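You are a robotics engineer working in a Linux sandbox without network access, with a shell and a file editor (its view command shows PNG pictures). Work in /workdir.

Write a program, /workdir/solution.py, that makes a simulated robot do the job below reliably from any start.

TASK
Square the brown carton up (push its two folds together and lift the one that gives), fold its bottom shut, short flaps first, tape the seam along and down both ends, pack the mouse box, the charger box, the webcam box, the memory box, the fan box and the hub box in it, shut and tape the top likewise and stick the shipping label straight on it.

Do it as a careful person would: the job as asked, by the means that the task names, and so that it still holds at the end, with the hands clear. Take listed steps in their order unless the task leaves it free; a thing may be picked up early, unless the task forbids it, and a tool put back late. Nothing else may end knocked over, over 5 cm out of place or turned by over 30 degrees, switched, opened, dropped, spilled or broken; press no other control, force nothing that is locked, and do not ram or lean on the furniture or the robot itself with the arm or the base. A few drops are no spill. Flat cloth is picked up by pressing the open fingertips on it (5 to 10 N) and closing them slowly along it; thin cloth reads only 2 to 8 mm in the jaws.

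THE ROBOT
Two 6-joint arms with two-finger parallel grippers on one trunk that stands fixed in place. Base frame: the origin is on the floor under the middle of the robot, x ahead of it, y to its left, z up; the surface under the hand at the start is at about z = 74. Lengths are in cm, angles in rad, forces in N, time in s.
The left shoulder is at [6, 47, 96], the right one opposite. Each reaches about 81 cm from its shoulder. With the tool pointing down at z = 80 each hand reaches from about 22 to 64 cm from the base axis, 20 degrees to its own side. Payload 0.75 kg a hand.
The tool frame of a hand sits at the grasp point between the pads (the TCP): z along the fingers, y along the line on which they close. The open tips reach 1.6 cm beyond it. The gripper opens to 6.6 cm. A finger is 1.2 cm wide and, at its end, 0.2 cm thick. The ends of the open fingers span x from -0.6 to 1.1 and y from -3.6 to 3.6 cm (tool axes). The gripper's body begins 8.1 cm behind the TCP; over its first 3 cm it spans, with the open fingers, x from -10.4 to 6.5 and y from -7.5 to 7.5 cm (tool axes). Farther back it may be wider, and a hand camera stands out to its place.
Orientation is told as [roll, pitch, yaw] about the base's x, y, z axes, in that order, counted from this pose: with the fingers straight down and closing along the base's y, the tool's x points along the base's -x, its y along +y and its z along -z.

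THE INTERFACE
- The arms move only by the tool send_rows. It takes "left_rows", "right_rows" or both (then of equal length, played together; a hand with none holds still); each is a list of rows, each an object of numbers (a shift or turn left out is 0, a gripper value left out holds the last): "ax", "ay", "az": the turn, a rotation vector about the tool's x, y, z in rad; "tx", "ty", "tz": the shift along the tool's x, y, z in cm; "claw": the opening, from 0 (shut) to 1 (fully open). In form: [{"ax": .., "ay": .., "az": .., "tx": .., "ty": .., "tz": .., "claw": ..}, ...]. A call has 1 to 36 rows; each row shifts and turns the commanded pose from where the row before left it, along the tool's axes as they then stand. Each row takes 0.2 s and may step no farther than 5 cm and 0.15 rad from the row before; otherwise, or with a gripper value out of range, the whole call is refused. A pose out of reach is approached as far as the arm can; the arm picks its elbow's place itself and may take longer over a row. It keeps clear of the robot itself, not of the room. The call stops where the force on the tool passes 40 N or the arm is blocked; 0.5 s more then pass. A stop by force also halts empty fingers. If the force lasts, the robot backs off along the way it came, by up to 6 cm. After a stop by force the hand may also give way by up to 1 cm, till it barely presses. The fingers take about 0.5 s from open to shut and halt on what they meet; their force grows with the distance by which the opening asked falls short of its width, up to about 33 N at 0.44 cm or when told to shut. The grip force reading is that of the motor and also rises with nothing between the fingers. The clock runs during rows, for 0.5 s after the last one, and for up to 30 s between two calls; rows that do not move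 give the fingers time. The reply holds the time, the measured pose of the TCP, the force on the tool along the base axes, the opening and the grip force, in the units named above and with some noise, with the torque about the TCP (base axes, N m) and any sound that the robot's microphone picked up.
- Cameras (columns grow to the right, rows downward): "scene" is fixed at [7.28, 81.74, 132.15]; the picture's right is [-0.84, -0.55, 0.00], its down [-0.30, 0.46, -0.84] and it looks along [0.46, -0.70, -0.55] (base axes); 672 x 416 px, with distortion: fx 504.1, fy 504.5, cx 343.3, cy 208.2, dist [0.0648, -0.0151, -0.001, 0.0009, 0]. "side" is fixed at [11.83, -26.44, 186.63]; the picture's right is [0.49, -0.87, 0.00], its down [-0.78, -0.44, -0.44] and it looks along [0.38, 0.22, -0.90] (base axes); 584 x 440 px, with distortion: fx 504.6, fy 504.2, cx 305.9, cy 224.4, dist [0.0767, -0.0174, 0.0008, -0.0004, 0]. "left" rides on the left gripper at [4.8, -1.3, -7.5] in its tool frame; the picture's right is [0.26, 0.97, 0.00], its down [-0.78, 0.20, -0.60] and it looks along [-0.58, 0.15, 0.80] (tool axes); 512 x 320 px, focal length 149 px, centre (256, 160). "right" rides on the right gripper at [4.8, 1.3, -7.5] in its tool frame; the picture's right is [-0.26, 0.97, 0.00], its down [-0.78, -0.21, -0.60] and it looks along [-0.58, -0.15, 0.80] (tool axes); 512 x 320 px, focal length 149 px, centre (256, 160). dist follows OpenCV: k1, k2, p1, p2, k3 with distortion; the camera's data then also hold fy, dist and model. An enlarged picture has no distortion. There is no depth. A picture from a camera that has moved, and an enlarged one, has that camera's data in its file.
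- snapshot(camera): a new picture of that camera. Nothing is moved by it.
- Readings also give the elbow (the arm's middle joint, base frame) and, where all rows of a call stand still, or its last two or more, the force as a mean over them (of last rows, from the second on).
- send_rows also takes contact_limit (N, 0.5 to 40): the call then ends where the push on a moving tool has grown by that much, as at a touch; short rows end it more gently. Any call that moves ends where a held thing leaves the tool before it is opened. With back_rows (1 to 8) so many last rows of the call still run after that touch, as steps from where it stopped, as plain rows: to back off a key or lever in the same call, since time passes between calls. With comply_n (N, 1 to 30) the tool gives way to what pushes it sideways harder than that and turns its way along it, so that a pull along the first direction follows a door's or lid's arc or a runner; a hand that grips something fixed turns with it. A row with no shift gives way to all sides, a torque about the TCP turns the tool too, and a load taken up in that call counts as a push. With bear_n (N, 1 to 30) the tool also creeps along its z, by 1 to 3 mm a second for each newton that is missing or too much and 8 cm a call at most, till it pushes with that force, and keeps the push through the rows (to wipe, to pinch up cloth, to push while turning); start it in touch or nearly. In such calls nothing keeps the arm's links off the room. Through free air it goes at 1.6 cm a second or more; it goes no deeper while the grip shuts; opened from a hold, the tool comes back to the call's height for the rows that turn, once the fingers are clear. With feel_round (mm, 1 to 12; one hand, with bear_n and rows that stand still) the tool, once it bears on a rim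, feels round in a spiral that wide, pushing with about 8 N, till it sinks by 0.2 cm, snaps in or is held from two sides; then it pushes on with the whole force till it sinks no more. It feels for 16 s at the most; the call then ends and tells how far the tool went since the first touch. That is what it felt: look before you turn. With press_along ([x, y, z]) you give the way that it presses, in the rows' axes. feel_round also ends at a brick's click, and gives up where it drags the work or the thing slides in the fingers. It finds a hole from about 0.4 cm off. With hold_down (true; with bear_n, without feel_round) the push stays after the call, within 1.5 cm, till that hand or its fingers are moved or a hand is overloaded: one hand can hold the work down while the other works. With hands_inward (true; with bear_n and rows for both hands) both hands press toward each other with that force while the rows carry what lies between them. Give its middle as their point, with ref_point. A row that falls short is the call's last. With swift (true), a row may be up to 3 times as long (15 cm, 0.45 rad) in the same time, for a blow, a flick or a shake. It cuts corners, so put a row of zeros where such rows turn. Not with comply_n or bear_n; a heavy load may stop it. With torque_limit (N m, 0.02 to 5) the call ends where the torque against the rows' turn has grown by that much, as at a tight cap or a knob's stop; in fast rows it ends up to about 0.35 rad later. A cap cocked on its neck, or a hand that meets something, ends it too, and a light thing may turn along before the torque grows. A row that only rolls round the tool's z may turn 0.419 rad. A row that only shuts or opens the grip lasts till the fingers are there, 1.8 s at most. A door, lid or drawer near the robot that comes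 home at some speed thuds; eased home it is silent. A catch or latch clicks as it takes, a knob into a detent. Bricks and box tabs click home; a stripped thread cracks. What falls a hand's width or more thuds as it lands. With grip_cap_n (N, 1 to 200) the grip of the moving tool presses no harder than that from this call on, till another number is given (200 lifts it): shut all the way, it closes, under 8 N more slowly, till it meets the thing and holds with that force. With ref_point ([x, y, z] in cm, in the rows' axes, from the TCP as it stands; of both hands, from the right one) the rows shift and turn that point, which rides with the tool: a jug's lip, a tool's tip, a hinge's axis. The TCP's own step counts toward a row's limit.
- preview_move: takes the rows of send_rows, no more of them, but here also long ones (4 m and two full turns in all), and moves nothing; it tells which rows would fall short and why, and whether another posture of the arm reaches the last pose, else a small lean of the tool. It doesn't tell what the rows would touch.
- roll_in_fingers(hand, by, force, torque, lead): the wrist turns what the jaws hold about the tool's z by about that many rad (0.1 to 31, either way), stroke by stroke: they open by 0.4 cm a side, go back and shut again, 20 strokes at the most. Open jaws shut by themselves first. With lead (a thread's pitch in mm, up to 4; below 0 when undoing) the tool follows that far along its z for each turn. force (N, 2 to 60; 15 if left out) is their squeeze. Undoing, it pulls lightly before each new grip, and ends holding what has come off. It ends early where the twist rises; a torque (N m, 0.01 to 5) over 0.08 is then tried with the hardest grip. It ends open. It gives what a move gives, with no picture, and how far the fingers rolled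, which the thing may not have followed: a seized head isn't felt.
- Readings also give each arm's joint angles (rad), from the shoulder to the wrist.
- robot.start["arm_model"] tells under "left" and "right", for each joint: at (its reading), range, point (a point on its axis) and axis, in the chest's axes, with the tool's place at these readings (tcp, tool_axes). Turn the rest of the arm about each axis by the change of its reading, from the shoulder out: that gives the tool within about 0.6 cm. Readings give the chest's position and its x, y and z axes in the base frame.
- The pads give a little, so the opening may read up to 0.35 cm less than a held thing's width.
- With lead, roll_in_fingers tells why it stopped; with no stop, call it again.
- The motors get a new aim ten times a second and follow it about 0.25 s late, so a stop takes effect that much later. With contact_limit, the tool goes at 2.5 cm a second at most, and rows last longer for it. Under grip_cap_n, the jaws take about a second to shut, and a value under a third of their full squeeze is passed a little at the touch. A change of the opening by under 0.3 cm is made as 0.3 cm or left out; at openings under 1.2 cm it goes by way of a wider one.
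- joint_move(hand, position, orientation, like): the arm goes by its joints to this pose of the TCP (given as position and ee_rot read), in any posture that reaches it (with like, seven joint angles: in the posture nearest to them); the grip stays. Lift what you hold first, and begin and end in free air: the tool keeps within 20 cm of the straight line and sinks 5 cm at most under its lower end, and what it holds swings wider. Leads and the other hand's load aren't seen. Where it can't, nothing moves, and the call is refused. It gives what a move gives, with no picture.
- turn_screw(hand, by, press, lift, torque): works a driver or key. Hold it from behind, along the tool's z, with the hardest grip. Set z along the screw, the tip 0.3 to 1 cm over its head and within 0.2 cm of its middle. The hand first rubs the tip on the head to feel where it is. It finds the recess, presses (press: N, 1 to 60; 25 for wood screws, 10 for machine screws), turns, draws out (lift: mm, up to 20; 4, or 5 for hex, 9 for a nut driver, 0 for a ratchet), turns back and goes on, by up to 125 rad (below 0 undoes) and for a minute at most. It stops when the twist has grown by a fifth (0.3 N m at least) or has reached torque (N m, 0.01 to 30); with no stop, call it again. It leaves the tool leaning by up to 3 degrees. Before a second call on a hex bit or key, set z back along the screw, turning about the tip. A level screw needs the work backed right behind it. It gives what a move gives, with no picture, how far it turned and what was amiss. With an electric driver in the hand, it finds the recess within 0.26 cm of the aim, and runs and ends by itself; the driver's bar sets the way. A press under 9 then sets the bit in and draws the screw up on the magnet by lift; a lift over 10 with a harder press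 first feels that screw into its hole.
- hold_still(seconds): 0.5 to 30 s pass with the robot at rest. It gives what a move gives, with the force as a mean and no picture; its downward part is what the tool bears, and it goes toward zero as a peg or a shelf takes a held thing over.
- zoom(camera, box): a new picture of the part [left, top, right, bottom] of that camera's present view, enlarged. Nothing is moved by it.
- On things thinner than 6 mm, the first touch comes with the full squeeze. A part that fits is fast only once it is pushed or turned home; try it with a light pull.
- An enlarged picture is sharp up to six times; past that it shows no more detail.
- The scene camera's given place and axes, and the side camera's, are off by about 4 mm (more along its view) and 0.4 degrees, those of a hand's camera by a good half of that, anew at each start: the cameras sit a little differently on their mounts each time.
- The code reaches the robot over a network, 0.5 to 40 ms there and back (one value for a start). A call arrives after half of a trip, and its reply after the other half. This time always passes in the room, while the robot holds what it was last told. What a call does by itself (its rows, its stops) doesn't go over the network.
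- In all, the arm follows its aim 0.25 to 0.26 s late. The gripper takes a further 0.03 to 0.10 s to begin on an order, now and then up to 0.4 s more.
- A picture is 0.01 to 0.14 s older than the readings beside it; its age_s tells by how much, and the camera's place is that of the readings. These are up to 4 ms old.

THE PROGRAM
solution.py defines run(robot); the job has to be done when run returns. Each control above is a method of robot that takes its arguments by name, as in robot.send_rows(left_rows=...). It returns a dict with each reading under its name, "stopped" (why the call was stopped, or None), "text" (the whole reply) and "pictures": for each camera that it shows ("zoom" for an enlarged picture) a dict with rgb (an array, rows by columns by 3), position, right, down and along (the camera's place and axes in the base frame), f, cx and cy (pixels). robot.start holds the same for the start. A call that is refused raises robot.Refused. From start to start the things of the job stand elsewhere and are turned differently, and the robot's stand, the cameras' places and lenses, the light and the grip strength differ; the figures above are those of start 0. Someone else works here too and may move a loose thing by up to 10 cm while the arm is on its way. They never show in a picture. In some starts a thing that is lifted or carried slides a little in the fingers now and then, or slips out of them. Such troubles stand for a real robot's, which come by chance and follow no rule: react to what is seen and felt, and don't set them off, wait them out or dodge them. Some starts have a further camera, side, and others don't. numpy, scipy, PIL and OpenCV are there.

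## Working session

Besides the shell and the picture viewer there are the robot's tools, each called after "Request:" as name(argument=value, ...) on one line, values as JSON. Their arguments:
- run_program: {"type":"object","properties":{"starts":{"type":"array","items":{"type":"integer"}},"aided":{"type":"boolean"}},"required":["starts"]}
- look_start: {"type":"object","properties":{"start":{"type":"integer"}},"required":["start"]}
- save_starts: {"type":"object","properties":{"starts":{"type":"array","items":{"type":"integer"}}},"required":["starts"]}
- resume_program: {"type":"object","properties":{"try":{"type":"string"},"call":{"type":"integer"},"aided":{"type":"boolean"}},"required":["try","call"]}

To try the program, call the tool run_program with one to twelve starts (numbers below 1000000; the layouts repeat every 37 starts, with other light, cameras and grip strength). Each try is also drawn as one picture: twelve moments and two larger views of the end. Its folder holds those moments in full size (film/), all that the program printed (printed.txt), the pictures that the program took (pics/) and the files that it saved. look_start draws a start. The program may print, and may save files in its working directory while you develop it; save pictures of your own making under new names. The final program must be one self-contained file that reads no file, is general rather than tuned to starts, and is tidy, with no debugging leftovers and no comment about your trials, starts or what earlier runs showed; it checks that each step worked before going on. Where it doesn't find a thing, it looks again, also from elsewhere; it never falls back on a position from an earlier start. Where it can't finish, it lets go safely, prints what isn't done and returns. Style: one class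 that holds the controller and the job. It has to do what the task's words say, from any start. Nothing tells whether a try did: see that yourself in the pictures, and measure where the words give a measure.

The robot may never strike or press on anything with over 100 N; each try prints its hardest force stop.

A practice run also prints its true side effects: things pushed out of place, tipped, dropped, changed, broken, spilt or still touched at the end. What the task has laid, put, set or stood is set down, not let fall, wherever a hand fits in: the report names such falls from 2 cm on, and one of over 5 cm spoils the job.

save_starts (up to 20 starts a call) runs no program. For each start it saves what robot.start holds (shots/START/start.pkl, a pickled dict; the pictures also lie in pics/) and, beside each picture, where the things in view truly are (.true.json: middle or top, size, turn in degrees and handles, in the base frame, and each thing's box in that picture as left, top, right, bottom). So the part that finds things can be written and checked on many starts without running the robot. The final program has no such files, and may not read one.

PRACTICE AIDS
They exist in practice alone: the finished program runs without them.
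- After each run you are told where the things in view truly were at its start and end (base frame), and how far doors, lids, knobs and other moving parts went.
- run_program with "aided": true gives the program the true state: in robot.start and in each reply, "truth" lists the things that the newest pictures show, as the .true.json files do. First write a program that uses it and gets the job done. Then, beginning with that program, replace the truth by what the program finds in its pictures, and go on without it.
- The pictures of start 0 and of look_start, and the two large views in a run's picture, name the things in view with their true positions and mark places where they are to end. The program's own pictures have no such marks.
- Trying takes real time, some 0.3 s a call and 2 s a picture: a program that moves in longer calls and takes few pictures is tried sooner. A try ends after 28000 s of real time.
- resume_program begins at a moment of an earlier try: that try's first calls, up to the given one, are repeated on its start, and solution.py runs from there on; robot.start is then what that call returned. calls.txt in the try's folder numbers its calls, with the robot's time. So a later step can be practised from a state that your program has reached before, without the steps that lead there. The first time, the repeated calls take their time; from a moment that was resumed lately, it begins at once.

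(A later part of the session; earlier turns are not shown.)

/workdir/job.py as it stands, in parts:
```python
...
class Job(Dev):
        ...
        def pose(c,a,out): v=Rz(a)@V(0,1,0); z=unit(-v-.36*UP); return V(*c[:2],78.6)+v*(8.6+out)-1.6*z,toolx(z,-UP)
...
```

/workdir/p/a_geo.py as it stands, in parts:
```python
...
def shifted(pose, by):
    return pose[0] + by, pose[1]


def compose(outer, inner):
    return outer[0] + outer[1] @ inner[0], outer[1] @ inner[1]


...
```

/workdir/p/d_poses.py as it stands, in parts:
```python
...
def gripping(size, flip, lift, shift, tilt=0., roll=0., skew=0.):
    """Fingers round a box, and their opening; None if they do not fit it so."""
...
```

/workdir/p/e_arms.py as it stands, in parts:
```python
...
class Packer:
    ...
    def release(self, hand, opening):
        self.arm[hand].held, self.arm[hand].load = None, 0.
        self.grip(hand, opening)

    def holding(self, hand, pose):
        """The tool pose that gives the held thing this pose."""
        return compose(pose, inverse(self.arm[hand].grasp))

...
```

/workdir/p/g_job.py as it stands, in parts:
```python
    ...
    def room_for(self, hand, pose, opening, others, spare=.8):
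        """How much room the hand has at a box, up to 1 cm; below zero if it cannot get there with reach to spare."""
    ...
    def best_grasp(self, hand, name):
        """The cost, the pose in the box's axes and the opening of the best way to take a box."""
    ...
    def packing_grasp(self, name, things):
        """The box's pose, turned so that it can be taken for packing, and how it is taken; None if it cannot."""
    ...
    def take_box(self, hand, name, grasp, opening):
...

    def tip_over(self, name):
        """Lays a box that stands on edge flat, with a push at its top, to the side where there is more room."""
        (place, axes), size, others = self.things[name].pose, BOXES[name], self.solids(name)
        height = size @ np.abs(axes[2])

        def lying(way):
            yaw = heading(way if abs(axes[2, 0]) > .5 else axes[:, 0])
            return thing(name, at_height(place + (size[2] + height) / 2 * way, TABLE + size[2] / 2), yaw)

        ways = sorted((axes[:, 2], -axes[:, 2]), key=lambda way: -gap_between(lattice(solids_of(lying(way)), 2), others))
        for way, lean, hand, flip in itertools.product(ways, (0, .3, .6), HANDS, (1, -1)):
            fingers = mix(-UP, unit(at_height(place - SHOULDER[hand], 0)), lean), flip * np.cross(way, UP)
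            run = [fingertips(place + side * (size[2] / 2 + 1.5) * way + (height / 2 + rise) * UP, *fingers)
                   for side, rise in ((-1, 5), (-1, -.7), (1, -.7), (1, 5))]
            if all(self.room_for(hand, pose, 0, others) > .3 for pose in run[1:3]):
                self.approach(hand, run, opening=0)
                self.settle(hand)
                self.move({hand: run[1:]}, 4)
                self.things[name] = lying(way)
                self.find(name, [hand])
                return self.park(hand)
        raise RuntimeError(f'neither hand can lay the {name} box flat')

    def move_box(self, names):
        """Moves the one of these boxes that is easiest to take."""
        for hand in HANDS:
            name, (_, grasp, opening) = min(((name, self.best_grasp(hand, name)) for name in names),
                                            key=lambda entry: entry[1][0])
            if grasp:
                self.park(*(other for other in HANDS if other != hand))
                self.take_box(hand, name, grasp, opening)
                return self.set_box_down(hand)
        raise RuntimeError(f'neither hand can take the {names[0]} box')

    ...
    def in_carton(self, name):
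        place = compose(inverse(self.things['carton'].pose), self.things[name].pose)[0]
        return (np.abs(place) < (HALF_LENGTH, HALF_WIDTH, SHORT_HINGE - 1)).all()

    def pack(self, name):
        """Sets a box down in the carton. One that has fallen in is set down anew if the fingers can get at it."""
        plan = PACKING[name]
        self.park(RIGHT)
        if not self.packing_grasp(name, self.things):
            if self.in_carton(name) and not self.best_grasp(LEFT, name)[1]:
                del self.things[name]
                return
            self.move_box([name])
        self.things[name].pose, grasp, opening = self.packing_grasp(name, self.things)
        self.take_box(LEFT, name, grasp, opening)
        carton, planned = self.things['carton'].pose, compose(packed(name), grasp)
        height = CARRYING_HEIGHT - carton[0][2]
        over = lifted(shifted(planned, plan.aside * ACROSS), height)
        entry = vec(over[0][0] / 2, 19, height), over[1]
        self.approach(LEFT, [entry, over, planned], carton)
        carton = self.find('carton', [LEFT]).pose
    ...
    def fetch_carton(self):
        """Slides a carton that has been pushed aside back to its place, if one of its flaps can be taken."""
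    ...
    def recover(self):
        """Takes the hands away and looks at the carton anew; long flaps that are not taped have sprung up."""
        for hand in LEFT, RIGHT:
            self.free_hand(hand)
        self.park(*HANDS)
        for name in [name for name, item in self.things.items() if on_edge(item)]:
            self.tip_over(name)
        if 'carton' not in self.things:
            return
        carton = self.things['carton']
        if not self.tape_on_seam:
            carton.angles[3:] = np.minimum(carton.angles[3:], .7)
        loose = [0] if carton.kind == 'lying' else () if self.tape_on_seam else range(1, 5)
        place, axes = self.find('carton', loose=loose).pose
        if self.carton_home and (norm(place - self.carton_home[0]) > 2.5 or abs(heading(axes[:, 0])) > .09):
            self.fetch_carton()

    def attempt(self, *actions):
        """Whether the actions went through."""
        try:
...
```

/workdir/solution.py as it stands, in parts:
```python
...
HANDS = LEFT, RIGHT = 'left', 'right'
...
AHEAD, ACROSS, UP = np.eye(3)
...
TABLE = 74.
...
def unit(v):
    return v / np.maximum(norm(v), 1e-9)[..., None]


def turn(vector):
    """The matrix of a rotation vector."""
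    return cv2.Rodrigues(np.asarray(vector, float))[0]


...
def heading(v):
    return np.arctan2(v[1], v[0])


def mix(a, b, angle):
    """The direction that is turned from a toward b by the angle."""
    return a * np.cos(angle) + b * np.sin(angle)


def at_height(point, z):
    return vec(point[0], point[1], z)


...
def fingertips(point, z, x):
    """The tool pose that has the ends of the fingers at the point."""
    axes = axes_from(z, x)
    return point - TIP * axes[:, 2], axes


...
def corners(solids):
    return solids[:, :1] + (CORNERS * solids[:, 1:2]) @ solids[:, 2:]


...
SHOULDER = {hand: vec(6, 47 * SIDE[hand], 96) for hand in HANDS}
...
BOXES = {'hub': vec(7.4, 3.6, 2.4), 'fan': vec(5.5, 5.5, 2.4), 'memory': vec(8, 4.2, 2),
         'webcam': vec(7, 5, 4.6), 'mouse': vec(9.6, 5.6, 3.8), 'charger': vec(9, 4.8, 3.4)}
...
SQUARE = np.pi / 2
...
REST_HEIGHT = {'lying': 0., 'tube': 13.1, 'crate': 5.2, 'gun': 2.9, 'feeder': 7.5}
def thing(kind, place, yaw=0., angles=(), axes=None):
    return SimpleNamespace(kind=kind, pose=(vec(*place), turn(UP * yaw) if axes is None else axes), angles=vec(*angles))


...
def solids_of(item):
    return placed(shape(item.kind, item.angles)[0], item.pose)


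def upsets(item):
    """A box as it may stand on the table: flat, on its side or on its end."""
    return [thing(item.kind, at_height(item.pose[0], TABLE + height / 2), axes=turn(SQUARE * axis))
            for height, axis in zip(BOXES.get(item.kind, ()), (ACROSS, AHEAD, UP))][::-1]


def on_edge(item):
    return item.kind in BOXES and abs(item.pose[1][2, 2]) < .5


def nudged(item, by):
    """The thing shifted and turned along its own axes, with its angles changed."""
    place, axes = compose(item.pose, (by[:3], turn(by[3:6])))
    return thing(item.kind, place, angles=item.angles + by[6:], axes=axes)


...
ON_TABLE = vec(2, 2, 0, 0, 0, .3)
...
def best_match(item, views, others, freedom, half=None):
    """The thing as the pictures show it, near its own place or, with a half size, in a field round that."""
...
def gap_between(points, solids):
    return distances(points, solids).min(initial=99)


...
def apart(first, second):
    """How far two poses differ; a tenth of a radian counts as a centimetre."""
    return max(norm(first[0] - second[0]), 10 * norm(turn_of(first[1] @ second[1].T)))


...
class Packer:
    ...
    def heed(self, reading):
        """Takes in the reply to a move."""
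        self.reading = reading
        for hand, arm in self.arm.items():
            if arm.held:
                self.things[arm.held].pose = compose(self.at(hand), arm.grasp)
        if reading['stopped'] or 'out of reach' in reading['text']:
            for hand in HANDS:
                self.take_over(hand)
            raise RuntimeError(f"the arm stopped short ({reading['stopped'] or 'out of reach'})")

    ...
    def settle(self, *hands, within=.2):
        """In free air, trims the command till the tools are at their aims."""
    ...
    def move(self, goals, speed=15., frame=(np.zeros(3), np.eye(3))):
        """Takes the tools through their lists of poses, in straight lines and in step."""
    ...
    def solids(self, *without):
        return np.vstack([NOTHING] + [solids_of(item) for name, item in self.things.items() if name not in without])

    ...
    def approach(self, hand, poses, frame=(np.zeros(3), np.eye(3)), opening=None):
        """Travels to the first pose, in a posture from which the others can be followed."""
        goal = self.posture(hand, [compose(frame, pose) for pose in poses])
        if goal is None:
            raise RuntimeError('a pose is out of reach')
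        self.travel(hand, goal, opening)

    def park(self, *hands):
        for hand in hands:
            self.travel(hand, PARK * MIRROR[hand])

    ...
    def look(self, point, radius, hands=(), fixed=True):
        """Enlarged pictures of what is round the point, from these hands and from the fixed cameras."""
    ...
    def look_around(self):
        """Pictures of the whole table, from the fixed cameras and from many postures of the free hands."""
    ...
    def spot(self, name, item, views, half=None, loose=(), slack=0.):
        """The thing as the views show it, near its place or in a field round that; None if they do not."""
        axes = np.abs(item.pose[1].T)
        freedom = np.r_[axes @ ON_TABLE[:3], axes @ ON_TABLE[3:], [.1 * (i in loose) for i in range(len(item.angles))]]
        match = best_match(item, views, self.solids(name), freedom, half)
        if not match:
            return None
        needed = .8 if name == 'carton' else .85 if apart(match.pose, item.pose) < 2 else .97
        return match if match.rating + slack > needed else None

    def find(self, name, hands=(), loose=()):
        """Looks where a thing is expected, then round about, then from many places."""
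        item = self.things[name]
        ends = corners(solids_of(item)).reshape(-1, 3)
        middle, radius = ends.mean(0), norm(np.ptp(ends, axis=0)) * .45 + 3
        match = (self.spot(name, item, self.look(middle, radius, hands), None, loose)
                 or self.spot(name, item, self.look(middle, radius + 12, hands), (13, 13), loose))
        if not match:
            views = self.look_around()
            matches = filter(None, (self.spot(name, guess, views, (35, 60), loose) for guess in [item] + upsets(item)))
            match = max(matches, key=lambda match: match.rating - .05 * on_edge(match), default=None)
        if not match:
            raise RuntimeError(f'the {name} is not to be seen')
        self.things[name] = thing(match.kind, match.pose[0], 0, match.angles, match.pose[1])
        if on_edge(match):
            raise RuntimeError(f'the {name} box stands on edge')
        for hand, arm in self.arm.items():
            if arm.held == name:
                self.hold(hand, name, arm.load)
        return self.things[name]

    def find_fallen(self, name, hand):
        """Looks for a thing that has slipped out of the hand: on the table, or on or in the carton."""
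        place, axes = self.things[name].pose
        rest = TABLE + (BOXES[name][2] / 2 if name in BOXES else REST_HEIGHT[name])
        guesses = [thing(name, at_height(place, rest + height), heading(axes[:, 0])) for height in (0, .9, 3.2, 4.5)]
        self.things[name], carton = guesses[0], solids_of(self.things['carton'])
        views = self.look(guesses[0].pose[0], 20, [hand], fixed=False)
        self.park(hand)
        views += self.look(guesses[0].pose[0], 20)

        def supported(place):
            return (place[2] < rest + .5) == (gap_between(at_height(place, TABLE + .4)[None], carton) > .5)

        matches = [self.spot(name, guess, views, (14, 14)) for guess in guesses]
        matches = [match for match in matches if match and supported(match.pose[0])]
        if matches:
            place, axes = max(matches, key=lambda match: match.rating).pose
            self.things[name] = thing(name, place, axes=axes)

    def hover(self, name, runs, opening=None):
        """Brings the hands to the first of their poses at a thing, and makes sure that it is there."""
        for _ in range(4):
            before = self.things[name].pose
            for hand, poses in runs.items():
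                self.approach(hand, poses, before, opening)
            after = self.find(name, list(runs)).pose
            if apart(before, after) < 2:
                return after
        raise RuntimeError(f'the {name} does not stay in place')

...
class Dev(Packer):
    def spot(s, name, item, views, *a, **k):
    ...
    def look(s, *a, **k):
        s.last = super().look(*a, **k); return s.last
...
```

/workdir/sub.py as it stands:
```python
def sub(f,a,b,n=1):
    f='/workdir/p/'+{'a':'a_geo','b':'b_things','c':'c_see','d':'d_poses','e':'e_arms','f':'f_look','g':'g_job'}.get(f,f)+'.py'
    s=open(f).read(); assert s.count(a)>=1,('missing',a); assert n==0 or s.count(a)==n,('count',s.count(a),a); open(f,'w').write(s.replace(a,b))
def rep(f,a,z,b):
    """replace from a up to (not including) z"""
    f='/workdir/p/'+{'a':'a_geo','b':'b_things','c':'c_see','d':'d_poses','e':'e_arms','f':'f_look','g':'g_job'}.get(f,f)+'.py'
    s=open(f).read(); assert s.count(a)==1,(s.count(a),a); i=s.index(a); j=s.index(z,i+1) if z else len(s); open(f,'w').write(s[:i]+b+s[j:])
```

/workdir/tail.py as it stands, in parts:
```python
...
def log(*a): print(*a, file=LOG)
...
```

```bash
cd /workdir && cut -c1-190 runs/106_start231/log.txt | grep -v "travel" | head -36;  grep "ERROR\|END" runs/106_start231/log.txt | cut -c1-200
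```

```text
RECOVER 477
    . 478 t740 l [55.5 42.9 88.6] lag[-1.4 -3.3  2.1] F[ 0.  0. -4.] w1.49 grip:988 release:996 free_hand:2157
    . 479 t741 l [54.5 39.7 90.9] lag[-1.1 -3.3  2.3] F[ 8. -1. -1.] w1.49 back_off:2136 free_hand:2158 recover:2184
    . 480 t743 l [53.9 39.1 95.8] lag[-1.3 -3.5  2.3] F[ 0.  0. -4.] w1.49 back_off:2141 free_hand:2158 recover:2184
    . 481 t745 l [ 52.9  38.5 104.7] lag[-1.9 -3.8  2.2] F[-0.  0. -3.] w1.49 back_off:2141 free_hand:2158 recover:2184
   486 MISS hub hub [54.66 42.16 75.2 ] yaw 108.1 q0.68 c0.45 moved 7.1 | err [ 0.76  0.06 -1.8 ] 22.1 tilt 148 | find_fallen:1246 free_hand:2160 recover:2184
   486 spot hub hub [54.05 41.73 76.1 ] yaw 95.8 q0.75 c0.45 moved 7.8 | err [ 0.15 -0.37 -0.9 ] 9.8 tilt 148 | find_fallen:1246 free_hand:2160 recover:2184
   486 MISS hub hub [56.44 65.13 78.4 ] yaw -30.9 q0.81 c0.06 moved 16.9 | err [ 2.54 23.03  1.4 ] -26.9 tilt 148 | find_fallen:1246 free_hand:2160 recover:2184
   486 spot hub hub [40.48 70.9  79.7 ] yaw 38.0 q1.00 c0.21 moved 28.7 | err [-13.42  28.8    2.7 ] 42.0 tilt 148 | find_fallen:1246 free_hand:2160 recover:2184
    . 487 t754 r [ 28.2 -53.9 112. ] lag[-0.   0.   0.4] F[-3.  1. -5.] w0.00 back_off:2141 free_hand:2158 recover:2184
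    . 488 t756 r [ 27.9 -53.7 121. ] lag[-0.2  0.2  0.3] F[-3.  1. -6.] w0.00 back_off:2141 free_hand:2158 recover:2184
   492 spot carton crate [37.57  9.01 79.19] yaw -0.4 [  0.   1.  -1. -82. -88.] q0.98 c0.55 moved 0.1 | err [-0.29 -0.04 -0.  ] 0.6 bat=-82 | recover:2194 recover:2327 <module>:1
STEP 8 pack the hub box  call 492 t 758 real 33
   496 MISS hub hub [55.55 45.74 75.2 ] yaw 50.9 q0.51 c0.19 moved 3.7 | err [ 1.65  3.64 -1.8 ] -35.1 tilt 148 | hover:1258 close_in:1266 take_box:1430
   499 MISS hub hub [54.74 41.91 75.2 ] yaw 106.1 q0.68 c0.42 moved 7.3 | err [ 0.84 -0.19 -1.8 ] 20.1 tilt 148 | hover:1258 close_in:1266 take_box:1430
   542 MISS hub hub [22.61 68.74 75.2 ] yaw 89.8 q0.83 c0.25 moved 41.0 | err [-31.29  26.64  -1.8 ] 3.8 tilt 148 | <genexpr>:1221 hover:1258 close_in:1266
   542 MISS hub hub [37.58 56.53 75.2 ] yaw 119.4 q0.86 c0.07 moved 22.1 | err [-16.32  14.43  -1.8 ] 33.4 tilt 148 | <genexpr>:1221 hover:1258 close_in:1266
   542 MISS hub hub [36.46 54.13 75.8 ] yaw -79.2 q0.91 c0.09 moved 22.4 | err [-17.44  12.03  -1.2 ] 14.8 tilt 148 | <genexpr>:1221 hover:1258 close_in:1266
   542 spot hub hub [22.29 68.18 77.7 ] yaw -86.0 q0.80 c0.38 moved 41.0 | err [-31.61  26.08   0.7 ] 8.0 tilt 148 | <genexpr>:1221 hover:1258 close_in:1266
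ERROR 8 542 RuntimeError('the hub box stands on edge') ['pack:1529', 'take_box:1430', 'close_in:1266', 'hover:1258', 'find:1227']
RECOVER 542
    . 543 t854 l [ 27.8  54.2 106.8] lag[-0.5  0.   0.1] F[1. 0. 0.] w6.60 grip:988 release:996 free_hand:2157
    . 544 t856 l [ 28.4  54.  111.6] lag[-0.1  0.  -0.1] F[-4. -1. -4.] w6.60 back_off:2141 free_hand:2158 recover:2184
    . 545 t858 l [ 28.8  53.8 120.6] lag[-0.1  0.  -0. ] F[-4. -1. -6.] w6.60 back_off:2141 free_hand:2158 recover:2184
    . 546 t859 r [ 28.4 -54.2 111.6] lag[ 0.  -0.2  0. ] F[-3.  1. -4.] w0.00 back_off:2141 free_hand:2158 recover:2184
    . 547 t861 r [ 28.4 -53.9 120.6] lag[0.  0.1 0. ] F[-4. -0. -5.] w0.00 back_off:2141 free_hand:2158 recover:2184
    . 551 t876 l [21.8 70.8 88.1] lag[ 0.1 -0.   0.1] F[-1. -0. -3.] w0.00 tip_over:1490 recover:2187 recover:2327
   553 MISS hub hub [22.72 70.45 75.2 ] yaw 89.5 q0.64 c0.22 moved 2.9 | err [-31.18  28.35  -1.8 ] 3.5 tilt 148 | tip_over:1492 recover:2187 recover:2327
   556 MISS hub hub [22.5  54.73 75.2 ] yaw 96.8 q0.58 c0.37 moved 18.3 | err [-31.4   12.63  -1.8 ] 10.8 tilt 148 | tip_over:1492 recover:2187 recover:2327
   599 MISS hub hub [22.2  68.46 75.2 ] yaw 102.7 q0.77 c0.34 moved 4.6 | err [-31.7   26.36  -1.8 ] 16.7 tilt 148 | <genexpr>:1221 tip_over:1492 recover:2187
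   599 MISS hub hub [22.2  68.45 75.2 ] yaw 102.7 q0.77 c0.34 moved 4.6 | err [-31.7   26.35  -1.8 ] 16.7 tilt 148 | <genexpr>:1221 tip_over:1492 recover:2187
   599 MISS hub hub [36.07 56.21 75.8 ] yaw -79.6 q0.84 c0.10 moved 22.4 | err [-17.83  14.11  -1.2 ] 14.4 tilt 148 | <genexpr>:1221 tip_over:1492 recover:2187
   599 MISS hub hub [22.62 41.82 77.7 ] yaw -90.0 q0.64 c0.25 moved 31.2 | err [-31.28  -0.28   0.7 ] 4.0 tilt 148 | <genexpr>:1221 tip_over:1492 recover:2187
ERROR rec 599 RuntimeError('the hub is not to be seen') ['recover:2187', 'tip_over:1492', 'find:1224']
RECOVER 599
    . 600 t966 l [ 28.4  54.  111.7] lag[-0.1 -0.   0.1] F[-4. -0. -5.] w0.00 back_off:2141 free_hand:2158 recover:2184
ERROR 8 542 RuntimeError('the hub box stands on edge') ['pack:1529', 'take_box:1430', 'close_in:1266', 'hover:1258', 'find:1227']
ERROR rec 599 RuntimeError('the hub is not to be seen') ['recover:2187', 'tip_over:1492', 'find:1224']
ERROR 8 712 RuntimeError('the hub box stands on edge') ['pack:1529', 'take_box:1430', 'close_in:1266', 'hover:1258', 'find:1227']
ERROR rec 719 RuntimeError('neither hand can lay the hub box flat') ['recover:2187', 'tip_over:1494']
ERROR rec 726 RuntimeError('neither hand can lay the hub box flat') ['recover:2187', 'tip_over:1494']
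ERROR rec 733 RuntimeError('neither hand can lay the hub box flat') ['recover:2187', 'tip_over:1494']
ERROR rec 740 RuntimeError('neither hand can lay the hub box flat') ['recover:2187', 'tip_over:1494']
END call 740 t 1213 real 237
```

```bash
cd /workdir && grep -n "ON_TABLE =" -B1 -A1 p/*.py; grep -n "^def fit" -A44 p/c_see.py; grep -n "^def polished" -A16 p/c_see.py
```

```text
p/c_see.py-212-
p/c_see.py:213:ON_TABLE = vec(2, 2, 0, 0, 0, .3)
p/c_see.py-214-ALL_ROUND = np.radians(np.arange(-180, 180, 12))
181:def fit(item, views, others, freedom, reaches=(1., .5)):
182-    """The thing, moved within its freedom till its edges lie on those of the pictures.
183-
184-    Its quality is the share of the edges in sight that were found.
185-    """
186-    free = np.flatnonzero(freedom)
187-    basis = np.diag(freedom)[free]
188-    moved, best = np.zeros(len(free)), item
189-    for reach in reaches:
190-        ends, solids = world_edges(best), np.vstack([solids_of(best), others])
191-        marks = [m for m in (edge_marks(view, ends, solids, reach) for view in views) if m]
192-        if not marks:
193-            return SimpleNamespace(**{**vars(item), 'quality': 0., 'marks': []})
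194-        slopes = np.column_stack([edge_shifts(marks, world_edges(nudged(item, moved @ basis + 1e-3 * b))) / 1e-3
195-                                  for b in basis])
196-        offsets, clear, noise = (np.concatenate([getattr(m, key) for m in marks])
197-                                 for key in ('offsets', 'clear', 'noise'))
198-        step = np.zeros(len(free))
199-        for width in np.r_[np.geomspace(reach / 2.5, .04, 8), .04, .04]:
200-            spread = np.hypot(width, noise)
201-            chance = clear * np.exp(-.5 * ((offsets - (slopes @ step)[:, None]) / spread[:, None]) ** 2)
202-            total = chance.sum(1)
203-            target, weight = (chance * offsets).sum(1) / (total + 1e-9), total / (total + .15) / spread ** 2
204-            normal = slopes.T @ (slopes * weight[:, None]) + np.eye(len(free))
205-            step = np.linalg.solve(normal, slopes.T @ (weight * target) - moved)
206-        moved += step
207-        best = nudged(item, moved @ basis)
208-    best.quality = np.sum(np.minimum(total / .6, 1) / noise) / max(np.sum(1 / noise), 70)
209-    best.marks = marks, target, weight
210-    return best
211-
212-
213-ON_TABLE = vec(2, 2, 0, 0, 0, .3)
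214-ALL_ROUND = np.radians(np.arange(-180, 180, 12))
215-HALF_ROUND = np.radians(np.arange(-90, 90, 12))
216-
217-
218-def polished(match, views, others, freedom):
219-    """The best of the fits that begin a little off this one."""
220-    sizes = np.r_[[.8] * 3, [.09] * 3, [.2] * len(match.angles)]
221-    hops = [hop * times for hop in np.diag(sizes)[freedom > .05 * sizes]
222-            for times in ((1, -1, 2, -2) if hop[6:].any() else (1, -1))]
223-    for _ in range(3):
224-        if match.quality > .94:
225-            break
218:def polished(match, views, others, freedom):
219-    """The best of the fits that begin a little off this one."""
220-    sizes = np.r_[[.8] * 3, [.09] * 3, [.2] * len(match.angles)]
221-    hops = [hop * times for hop in np.diag(sizes)[freedom > .05 * sizes]
222-            for times in ((1, -1, 2, -2) if hop[6:].any() else (1, -1))]
223-    for _ in range(3):
224-        if match.quality > .94:
225-            break
226-        other = max((fit(nudged(match, hop), views, others, freedom) for hop in hops), key=lambda other: other.quality)
227-        if other.quality < match.quality + .02:
228-            break
229-        match = other
230-    return match
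231-
232-
233-def best_match(item, views, others, freedom, half=None):
234-    """The thing as the pictures show it, near its own place or, with a half size, in a field round that."""
```

```bash
cd /workdir && cat > x/e5.py <<'E'
from sub import *
rep('b','def upsets(','def nudged(','''def falls(item):
    """The ways in which a thing may have come to lie: level at several heights, a box also on edge or aslant."""
    kind, place = item.kind, item.pose[0]
    rest = TABLE + (BOXES[kind][2] / 2 if kind in BOXES else REST_HEIGHT[kind])
    ways = [thing(kind, at_height(place, rest + rise), heading(item.pose[1][:, 0])) for rise in (0, .9, 3.2, 4.5)]
    for angle, axis in itertools.product((SQUARE, .5, -.5), (AHEAD, ACROSS) if kind in BOXES else ()):
        axes = turn(angle * axis)
        ways.append(thing(kind, at_height(place, TABLE + BOXES[kind] @ np.abs(axes[2]) / 2), axes=axes))
    return ways


def upset(item):
    """Whether it is a box that does not lie flat."""
    return item.kind in BOXES and abs(item.pose[1][2, 2]) < .985


''')
rep('f','        axes = np.abs(item.pose[1].T)','    def find(self','''        axes = np.abs(item.pose[1].T)
        freedom = np.r_[axes @ ON_TABLE[:3], axes @ ON_TABLE[3:], [.1 * (i in loose) for i in range(len(item.angles))]]
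        match = best_match(item, views, self.solids(name), np.maximum(freedom, .2) if upset(item) else freedom, half)
        if not match:
            return None
        needed = .8 if name == 'carton' else 1.12 if upset(item) else .85 if apart(match.pose, item.pose) < 2 else .97
        return match if match.rating + slack > needed else None

    def spot_fallen(self, name, views, half):
        """The thing however it has come to lie: on the table, or on or in the carton."""
        carton = solids_of(self.things['carton'])

        def supported(match):
            on_table = corners(solids_of(match))[..., 2].min() < TABLE + .5
            return on_table == (gap_between(at_height(match.pose[0], TABLE + .4)[None], carton) > .5)

        matches = filter(None, (self.spot(name, guess, views, half) for guess in falls(self.things[name])))
        return max(filter(supported, matches), key=lambda match: match.rating - .06 * upset(match), default=None)

''')
rep('f','        if not match:\n            views = self.look_around()','        for hand, arm in self.arm.items():\n            if arm.held == name','''        if not match and name in BOXES:
            match = self.spot_fallen(name, self.look_around(), (35, 60))
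        elif not match:
            match = self.spot(name, item, self.look_around(), (35, 60), loose)
        if not match:
            raise RuntimeError(f'the {name} is not to be seen')
        self.things[name] = thing(match.kind, match.pose[0], 0, match.angles, match.pose[1])
        if upset(match):
            raise RuntimeError(f'the {name} box does not lie flat')
''')
rep('f','    def find_fallen','    def hover','''    def find_fallen(self, name, hand):
        """Looks for a thing that has slipped out of the hand."""
        self.things[name] = falls(self.things[name])[0]
        views = self.look(self.things[name].pose[0], 20, [hand], fixed=False)
        self.park(hand)
        match = self.spot_fallen(name, views + self.look(self.things[name].pose[0], 20), (14, 14))
        if match:
            self.things[name] = thing(name, match.pose[0], axes=match.pose[1])

''')
rep('g','    def tip_over','    def move_box','''    def lay_flat(self, name):
        """Pushes a box that stands on edge, or leans on another thing, toward the side where there is more room."""
        (place, axes), others = self.things[name].pose, self.solids(name)
        ends = corners(solids_of(self.things[name])).reshape(-1, 3)
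        height, way = np.ptp(ends[:, 2]), unit(at_height(axes[:, 2], 0))
        ways = sorted((way, -way), key=lambda way: -gap_between(at_height(place + 5 * way, TABLE + 1)[None], others))
        for way, lean, hand, flip in itertools.product(ways, (0, .3, .6), HANDS, (1, -1)):
            fingers = mix(-UP, unit(at_height(place - SHOULDER[hand], 0)), lean), flip * np.cross(way, UP)
            behind = np.ptp(ends @ way) / 2 + 1.5
            run = [fingertips(at_height(place + along * way, TABLE + rise), *fingers) for along, rise in
                   ((-behind, height + 4), (-behind, .85 * height), (2.5, .6 * height), (2.5, height + 5))]
            if all(self.room_for(hand, pose, 0, others) > .3 for pose in run[1:3]):
                self.approach(hand, run, opening=0)
                self.settle(hand)
                self.move({hand: run[1:]}, 4)
                self.find_fallen(name, hand)
                return
        raise RuntimeError(f'neither hand can lay the {name} box flat')

''')
sub('g','''        for name in [name for name, item in self.things.items() if on_edge(item)]:
            self.tip_over(name)
        if 'carton' not in self.things:
            return
''','''        if 'carton' not in self.things:
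            return
''')
sub('g','''            self.fetch_carton()
''','''            self.fetch_carton()
        for name in [name for name, item in self.things.items() if upset(item) and not self.in_carton(name)]:
            self.lay_flat(name)
''')
sub('g','''        if not self.packing_grasp(name, self.things):
            if self.in_carton(name) and not self.best_grasp(LEFT, name)[1]:
                del self.things[name]
                return
''','''        if self.in_carton(name) and (upset(self.things[name]) or not self.best_grasp(LEFT, name)[1]):
            del self.things[name]
            return
        if not self.packing_grasp(name, self.things):
''')
E
PYTHONPATH=. python3 x/e5.py && ./build state=/workdir/runs/105_start231/e477.pkl from=8 to=10 pre=rec0 && tail -1 solution.py; grep -n "def in_carton" -A4 p/g_job.py
```

```text
OPT = {'state': '/workdir/runs/105_start231/e477.pkl', 'from': 8, 'to': 10, 'pre': 'rec0'}
171:    def in_carton(self, name):
172-        place = compose(inverse(self.things['carton'].pose), self.things[name].pose)[0]
173-        return (np.abs(place) < (HALF_LENGTH, HALF_WIDTH, SHORT_HINGE - 1)).all()
174-
175-    def pack(self, name):
```

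Request:
resume_program(try="105_start231", call=477, aided=true)

```text
start 231: the program ran to its end; ended at 848 s after 103 calls; force stops 0; side effects: none; picture: runs/107_start231/film.png
truly, at the start (base frame, cm): brown carton middle [41.0, 15.2, 74.2], turned -82.0 degrees; mouse box middle [39.3, 37.2, 75.9], turned 123.0 degrees; brown carton inside top [36.5, 14.7, 82.3], turned -82.0 degrees; charger box middle [37.7, 55.3, 75.7], turned -169.0 degrees; webcam box middle [62.6, 10.3, 76.3], turned -96.0 degrees; memory box middle [67.7, 36.6, 75.0], turned -47.0 degrees; fan box middle [51.8, 38.1, 75.2], turned -90.0 degrees; hub box middle [54.6, 57.9, 75.2], turned 49.0 degrees; shipping label middle [47.3, -32.7, 81.5], turned -85.0 degrees; brown carton back bottom flap middle [34.0, -1.8, 75.1], turned to 0.0 degrees (shut 90.0, open 0.0); brown carton back wall middle [43.1, -0.6, 75.1], turned to 178.0 degrees (shut 90.0, open 0.0); brown carton front bottom flap middle [31.9, 14.0, 74.2], turned to 0.0 degrees (shut 90.0, open 0.0); brown carton left bottom flap middle [31.9, 17.1, 74.8], turned to 0.0 degrees (shut 90.0, open 0.0); brown carton left wall middle [40.6, 18.2, 74.8], turned to 2.0 degrees (shut 90.0, open 0.0); brown carton back top flap middle [52.1, 0.6, 75.1], turned to 0.0 degrees (shut 90.0, open 0.0); brown carton front top flap middle [50.0, 16.4, 74.2], turned to 0.0 degrees (shut 90.0, open 0.0)
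truly, at the end (base frame, cm): brown carton middle [37.8, 0.9, 79.2], turned 179.0 degrees; mouse box middle [41.5, 46.9, 75.9], turned 127.0 degrees; brown carton inside top [37.9, 9.1, 74.8], turned 179.0 degrees; charger box middle [37.7, 55.3, 75.7], turned -169.0 degrees; webcam box middle [58.1, 64.6, 76.3], turned -121.0 degrees; memory box middle [44.6, 64.7, 75.0], turned -89.0 degrees; fan box middle [45.0, 5.1, 75.9], turned -1.0 degrees; hub box middle [43.3, 12.4, 75.9], turned 177.0 degrees; shipping label middle [47.3, -32.7, 81.5], turned -85.0 degrees; brown carton back top flap middle [37.9, 21.3, 84.9], turned to -81.9 degrees (shut 90.0, open 0.0); brown carton back wall middle [37.9, 17.3, 79.2], turned to 90.3 degrees (shut 90.0, open 0.0); brown carton left top flap middle [49.0, 9.0, 88.0], turned to 0.5 degrees (shut 90.0, open 0.0); brown carton back bottom flap middle [37.9, 13.2, 74.2], turned to 90.0 degrees (shut 90.0, open 0.0); brown carton right top flap middle [26.7, 9.2, 88.0], turned to -0.2 degrees (shut 90.0, open 0.0); brown carton left wall middle [49.0, 9.0, 79.2], turned to 89.7 degrees (shut 90.0, open 0.0); brown carton left bottom flap middle [45.0, 9.0, 74.5], turned to 89.8 degrees (shut 90.0, open 0.0)
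truly, parts that move: brown carton back bottom flap turns from 90 (shut) to 0 (open) degrees: 0 at the start, 0 to 90 on the way, 90 at the end; brown carton back wall turns from 90 (shut) to 0 (open) degrees: 178 at the start, 90.3 to 178 on the way, 90.3 at the end; brown carton front bottom flap turns from 90 (shut) to 0 (open) degrees: 0 at the start, 0 to 90.1 on the way, 90.1 at the end; brown carton left bottom flap turns from 90 (shut) to 0 (open) degrees: 0 at the start, 0 to 89.8 on the way, 89.8 at the end; brown carton left wall turns from 90 (shut) to 0 (open) degrees: 2 at the start, 2 to 89.7 on the way, 89.7 at the end; brown carton back top flap turns from 90 (shut) to 0 (open) degrees: 0 at the start, -81.9 to 0 on the way, -81.9 at the end; brown carton front top flap turns from 90 (shut) to 0 (open) degrees: 0 at the start, -88.5 to 0 on the way, -88.5 at the end; brown carton left top flap turns from 90 (shut) to 0 (open) degrees: 0.5 at the start, 0.5 to 0.5 on the way, 0.5 at the end
```

```bash
cd /workdir && cut -c1-190 runs/107_start231/log.txt | grep -v "travel\|back_off" | head -46;  grep "ERROR\|END" runs/107_start231/log.txt | cut -c1-200
```

```text
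RECOVER 477
    . 478 t740 l [55.5 42.9 88.7] lag[-1.3 -3.3  2.2] F[ 4. -0. -3.] w1.49 grip:994 release:1002 free_hand:2160
   486 MISS hub hub [53.6  41.88 75.2 ] yaw 82.7 q0.77 c0.38 moved 7.9 | err [-0.3  -0.22 -1.8 ] -3.3 tilt 148 | <genexpr>:1226 spot_fallen:1227 find_fallen:1255
   486 MISS hub hub [54.02 41.69 76.1 ] yaw 96.5 q0.73 c0.43 moved 7.8 | err [ 0.12 -0.41 -0.9 ] 10.5 tilt 148 | <genexpr>:1226 spot_fallen:1227 find_fallen:1255
   486 MISS hub hub [57.83 64.43 78.4 ] yaw -27.9 q0.77 c0.10 moved 16.1 | err [ 3.93 22.33  1.4 ] -23.9 tilt 148 | <genexpr>:1226 spot_fallen:1227 find_fallen:1255
   486 spot hub hub [40.81 70.82 79.7 ] yaw 45.9 q0.97 c0.22 moved 28.4 | err [-13.09  28.72   2.7 ] -40.1 tilt 148 | <genexpr>:1226 spot_fallen:1227 find_fallen:1255
   486 MISS hub hub [58.74 65.45 75.7 ] yaw -32.2 q0.97 c0.10 moved 17.1 | err [ 4.84 23.35 -1.3 ] -28.2 tilt 148 | <genexpr>:1226 spot_fallen:1227 find_fallen:1255
   486 MISS hub hub [53.39 43.28 77.4 ] yaw -55.1 q0.56 c0.35 moved 6.9 | err [-0.51  1.18  0.4 ] 38.9 tilt 148 | <genexpr>:1226 spot_fallen:1227 find_fallen:1255
   486 MISS hub hub [57.89 63.41 75.4 ] yaw -37.5 q0.96 c0.10 moved 15.1 | err [ 3.99 21.31 -1.6 ] -33.5 tilt 148 | <genexpr>:1226 spot_fallen:1227 find_fallen:1255
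   486 spot hub hub [53.71 42.02 76.95] yaw 85.6 q0.99 c0.61 moved 7.7 | err [-0.19 -0.08 -0.05] -0.4 tilt 148 | <genexpr>:1226 spot_fallen:1227 find_fallen:1255
   486 MISS hub hub [57.81 64.09 74.65] yaw -25.3 q1.00 c0.10 moved 15.8 | err [ 3.91 21.99 -2.35] -21.3 tilt 148 | <genexpr>:1226 spot_fallen:1227 find_fallen:1255
   486 spot hub hub [53.71 42.02 76.95] yaw -94.4 q1.00 c0.61 moved 7.7 | err [-0.19 -0.08 -0.05] -0.4 tilt 148 | <genexpr>:1226 spot_fallen:1227 find_fallen:1255
   492 spot carton crate [37.57  9.01 79.19] yaw -0.4 [  0.   1.  -1. -82. -88.] q0.98 c0.50 moved 0.1 | err [-0.29 -0.04 -0.  ] 0.6 bat=-82 | recover:2195 recover:2330 <module>:1
    . 494 t769 l [53.7 44.8 86.4] lag[-0.1  0.3 -0.2] F[-1.  0. -4.] w0.00 lay_flat:1494 recover:2199 recover:2330
   498 spot hub hub [53.81 44.65 75.2 ] yaw -92.6 q1.00 c0.75 moved 2.6 | err [-0.29 -0.15  0.  ] -0.6 tilt 180 | <genexpr>:1226 spot_fallen:1227 find_fallen:1255
   498 spot hub hub [53.61 44.33 76.1 ] yaw -92.5 q0.75 c0.55 moved 2.3 | err [-0.49 -0.47  0.9 ] -0.5 tilt 180 | <genexpr>:1226 spot_fallen:1227 find_fallen:1255
   498 spot hub hub [53.09 43.33 78.4 ] yaw -92.9 q0.72 c0.33 moved 1.4 | err [-1.01 -1.47  3.2 ] -0.9 tilt 180 | <genexpr>:1226 spot_fallen:1227 find_fallen:1255
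   498 MISS hub hub [52.86 42.38 79.7 ] yaw -94.6 q0.65 c0.29 moved 0.9 | err [-1.24 -2.42  4.5 ] -2.6 tilt 180 | <genexpr>:1226 spot_fallen:1227 find_fallen:1255
   498 spot hub hub [53.94 44.45 75.1 ] yaw -91.7 q0.76 c0.73 moved 2.5 | err [-0.16 -0.35 -0.1 ] 0.3 tilt 180 | <genexpr>:1226 spot_fallen:1227 find_fallen:1255
   498 MISS hub hub [53.36 43.96 77.4 ] yaw -8.6 q0.66 c0.31 moved 2.0 | err [-0.74 -0.84  2.2 ] -6.6 tilt 180 | <genexpr>:1226 spot_fallen:1227 find_fallen:1255
   498 spot hub hub [53.82 44.64 75.18] yaw -92.6 q1.00 c0.79 moved 2.7 | err [-0.28 -0.16 -0.02] -0.6 tilt 180 | <genexpr>:1226 spot_fallen:1227 find_fallen:1255
   498 spot hub hub [53.81 44.63 75.2 ] yaw 87.0 q1.00 c0.81 moved 3.1 | err [-0.29 -0.17  0.  ] -1.0 tilt 180 | <genexpr>:1226 spot_fallen:1227 find_fallen:1255
   498 spot hub hub [53.82 44.65 75.17] yaw -92.7 q1.00 c0.74 moved 2.7 | err [-0.28 -0.15 -0.03] -0.7 tilt 180 | <genexpr>:1226 spot_fallen:1227 find_fallen:1255
   498 spot hub hub [53.81 44.64 75.19] yaw -92.8 q1.00 c0.80 moved 3.1 | err [-0.29 -0.16 -0.01] -0.8 tilt 180 | <genexpr>:1226 spot_fallen:1227 find_fallen:1255
STEP 8 pack the hub box  call 498 t 772 real 21
   502 spot hub hub [53.84 44.61 75.17] yaw -92.8 q1.00 c0.72 moved 0.0 | err [-0.26 -0.19 -0.03] -0.8 tilt 180 | hover:1265 close_in:1273 take_box:1437
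    . 503 t781 l [54.  46.7 79.7] lag[ 0.1 -0.2  0.1] F[2. 0. 3.] w5.38 close_in:1274 take_box:1437 pack:1532
   506 spot hub hub [53.84 44.62 75.16] yaw -92.2 q0.99 c0.74 moved 0.0 | err [-0.26 -0.18 -0.04] -0.2 tilt 180 | close_in:1276 take_box:1437 pack:1532
    . 507 t782 l [53.9 46.7 76.6] lag[ 0.  -0.1 -0.1] F[ 2. -0.  3.] w5.38 take_box:1440 pack:1532
    . 508 t784 l [53.9 46.7 76.5] lag[-0.  -0.1 -0.1] F[2. 1. 7.] w3.48 grip:994 take_box:1443 pack:1532
    . 509 t785 l [53.9 46.8 83.6] lag[-0.1 -0.1 -0.1] F[-2.  1. -4.] w3.48 take_box:1451 pack:1532
   513 spot carton crate [37.56  9.01 79.19] yaw -0.5 [  0.   1.  -1. -82. -88.] q0.97 c0.42 moved 0.0 | err [-0.31 -0.04 -0.  ] 0.5 bab=90 bat=-82 baw=90 leb=90 let=0 lew=90 rit=-0 | pack:1
    . 514 t793 l [42.4 10.2 93.1] lag[-0.1  0.1  0.1] F[-5.  6. -2.] w3.48 pack:1539
   517 gauge hub slid [-0.13 -0.03 -0.14] [-0.1  1.  -0.1] w 3.48 | err [-0.24  0.04 -0.05] -1.2 tilt 155 | pack:1540
    . 518 t794 l [42.4 10.  91.9] lag[-0.1 -0.1  0.1] F[ 1. -1.  2.] w3.48 lower:1061 lower_into_carton:1561 pack:1546
    . 519 t796 l [42.5 10.  90.7] lag[-0.  -0.1  0.1] F[ 2. -2.  2.] w3.48 lower:1061 lower_into_carton:1561 pack:1546
    . 520 t796 l [42.5 10.  89.5] lag[-0.  -0.1  0.2] F[ 0. -1.  2.] w3.48 lower:1061 lower_into_carton:1561 pack:1546
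    . 521 t797 l [42.4 10.  88.2] lag[-0.1 -0.2  0.1] F[ 0. -1.  2.] w3.48 lower:1061 lower_into_carton:1561 pack:1546
    . 522 t798 l [42.4 10.  87. ] lag[-0.1 -0.2  0.1] F[ 2. -1.  3.] w3.48 lower:1061 lower_into_carton:1561 pack:1546
    . 523 t799 l [42.4 10.  85.7] lag[-0.  -0.2  0.1] F[ 1. -2.  2.] w3.48 lower:1061 lower_into_carton:1561 pack:1546
    . 524 t800 l [42.4 10.  84.5] lag[-0.  -0.3  0.1] F[ 2. -0.  2.] w3.48 lower:1061 lower_into_carton:1561 pack:1546
    . 525 t801 l [42.4 10.1 83.2] lag[-0.1 -0.3 -0. ] F[ 2. -1.  1.] w3.48 lower:1061 lower_into_carton:1561 pack:1546
    . 526 t802 l [42.3  9.9 82.1] lag[-0.1 -0.4  0.1] F[ 2. -1.  3.] w3.48 lower:1061 lower_into_carton:1561 pack:1546
    . 527 t803 l [42.6 10.6 81.8] lag[ 0.2  0.3 -0.2] F[ 4. -5. -1.] w3.48 settle:1024 pack:1547
    . 528 t804 l [42.3 10.5 81.9] lag[-0.1  0.1 -0.1] F[-1.  3. -3.] w3.48 settle:1024 pack:1547
    . 529 t804 l [42.5 10.3 82. ] lag[ 0.  -0.1  0.1] F[-2.  1. -3.] w3.48 settle:1024 pack:1547
END call 580 t 848 real 63
```

```bash
cd /workdir && cat > x/onend.py <<'E'
for name in 'memory','charger','webcam':
    size=BOXES[name]; item=s.things[name]; others=s.solids(name); done=False
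    for flip,tilt in itertools.product((0,2),(.75,-.75,.65,-.65)):
        way=gripping(size,flip,.5,-np.sign(tilt)*(size[0]/2-1.6),tilt)
        if not way or s.room_for(LEFT,compose(item.pose,way[0]),way[1],others)<.3: continue
        for sg in 1,-1:
            up=at_height(item.pose[0],TABLE+size[0]/2+.1),item.pose[1]@turn(ACROSS*sg*SQUARE)
            if compose(up,way[0])[1][2,2]<-.5 and s.room_for(LEFT,compose(up,way[0]),way[1],others)>.3: done=True; break
        if done: break
    if not done: log('no way',name); continue
    s.take_box(LEFT,name,*way); p=s.holding(LEFT,up)
    s.move({LEFT:[shifted(p,4*UP),p]},6); s.release(LEFT,way[1]); s.move({LEFT:[compose(p,(-7*UP,np.eye(3)))]},6)
    s.things[name]=thing(name,at_height(item.pose[0],TABLE+size[2]/2),heading(up[1][:,1])+SQUARE)
    s.park(LEFT)
    try: s.find(name)
    except RuntimeError as e: log('RAISED',e)
    s.recover()
raise SystemExit
E
cp runs/107_start231/s9.pkl /tmp/s9.pkl; ./build run=107_start231 from=9 to=10 pre=onend v=0
```

```text
resume 107_start231 call 540
```

```bash
cd /workdir; ls; ls p x | head -80; cat build; wc -l p/*
```

```text
__pycache__
an1.py
an1b.py
an2.py
an3.py
an4.py
an5.py
build
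cal.py
cal2.py
cal3.py
camerr.py
des2.py
design.py
dev.py
dry.py
dry2.py
dryall
gg.py
grasp.py
job.py
joints.txt
kin.py
lay.py
lays.py
lg
lib0.py
ln
log.txt
m.py
mkx.py
mont.py
off.py
ortho.py
p
pic.py
pics
px
reach.py
runs
s_flap.py
s_tape.py
s_turn.py
shots
sl
sm
solution.py
st
start0
sub.py
t1.py
t2.py
t_cal.py
t_col.py
t_sur.py
t_tab.py
tail.py
tl
tm
tr.py
tr2.py
v
ver.py
x
p:
a_geo.py
b_things.py
c_see.py
d_poses.py
e_arms.py
f_look.py
g_job.py

x:
c1.py
col.py
col2.py
cp.py
cs.py
drag.py
e1.py
e2.py
e3.py
e4.py
e5.py
ev.py
fd.py
fd2.py
final_097.py
g0.py
g1.py
guns.py
h2.py
h3.py
hc.py
hub.py
i1.py
inb.py
insp.py
j1.py
j2.py
j3.py
jam.py
jm.py
lab.py
lags.py
lags2.py
mouse.py
nudge.py
onend.py
p1.py
pin.py
piv.py
piv2.py
piv3.py
piv4.py
pr.py
q4.py
rat.py
rear.py
rear2.py
rear3.py
rec.py
rec0.py
rt.py
seam.py
tl.py
tol.py
vt.py
wd.py
wrapl.py
#!/usr/bin/env python3
"""./build [final] [run=069_start4 from=3] [to=5] [keep=1] [stop=N] [pre=code]"""
import sys,glob,pickle,re
src=''.join(open(f).read().rstrip('\n')+'\n\n\n' for f in sorted(glob.glob('/workdir/p/[a-z]_*.py')))
src=re.sub(r'\n\n\n(    # -----)',r'\n\n\1',src).rstrip('\n')+'\n'
O={}
for a in sys.argv[1:]:
    k,_,v=a.partition('='); O[k]=int(v) if v.isdigit() else v
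if 'final' not in O:
    if 'run' in O:
        O['state']='/workdir/runs/%s/s%d.pkl'%(O['run'],O['from']); print('resume',O['run'],'call',pickle.load(open(O['state'],'rb'))[1])
    if 'tries' in O: src=re.sub(r'RETRIES = \d+','RETRIES = %d'%O['tries'],src)
    src+=open('/workdir/tail.py').read()+'OPT = %r\n'%O
compile(src,'solution.py','exec'); open('/workdir/solution.py','w').write(src)
   249 p/a_geo.py
    93 p/b_things.py
   344 p/c_see.py
   167 p/d_poses.py
   303 p/e_arms.py
   190 p/f_look.py
   873 p/g_job.py
  2219 total
```

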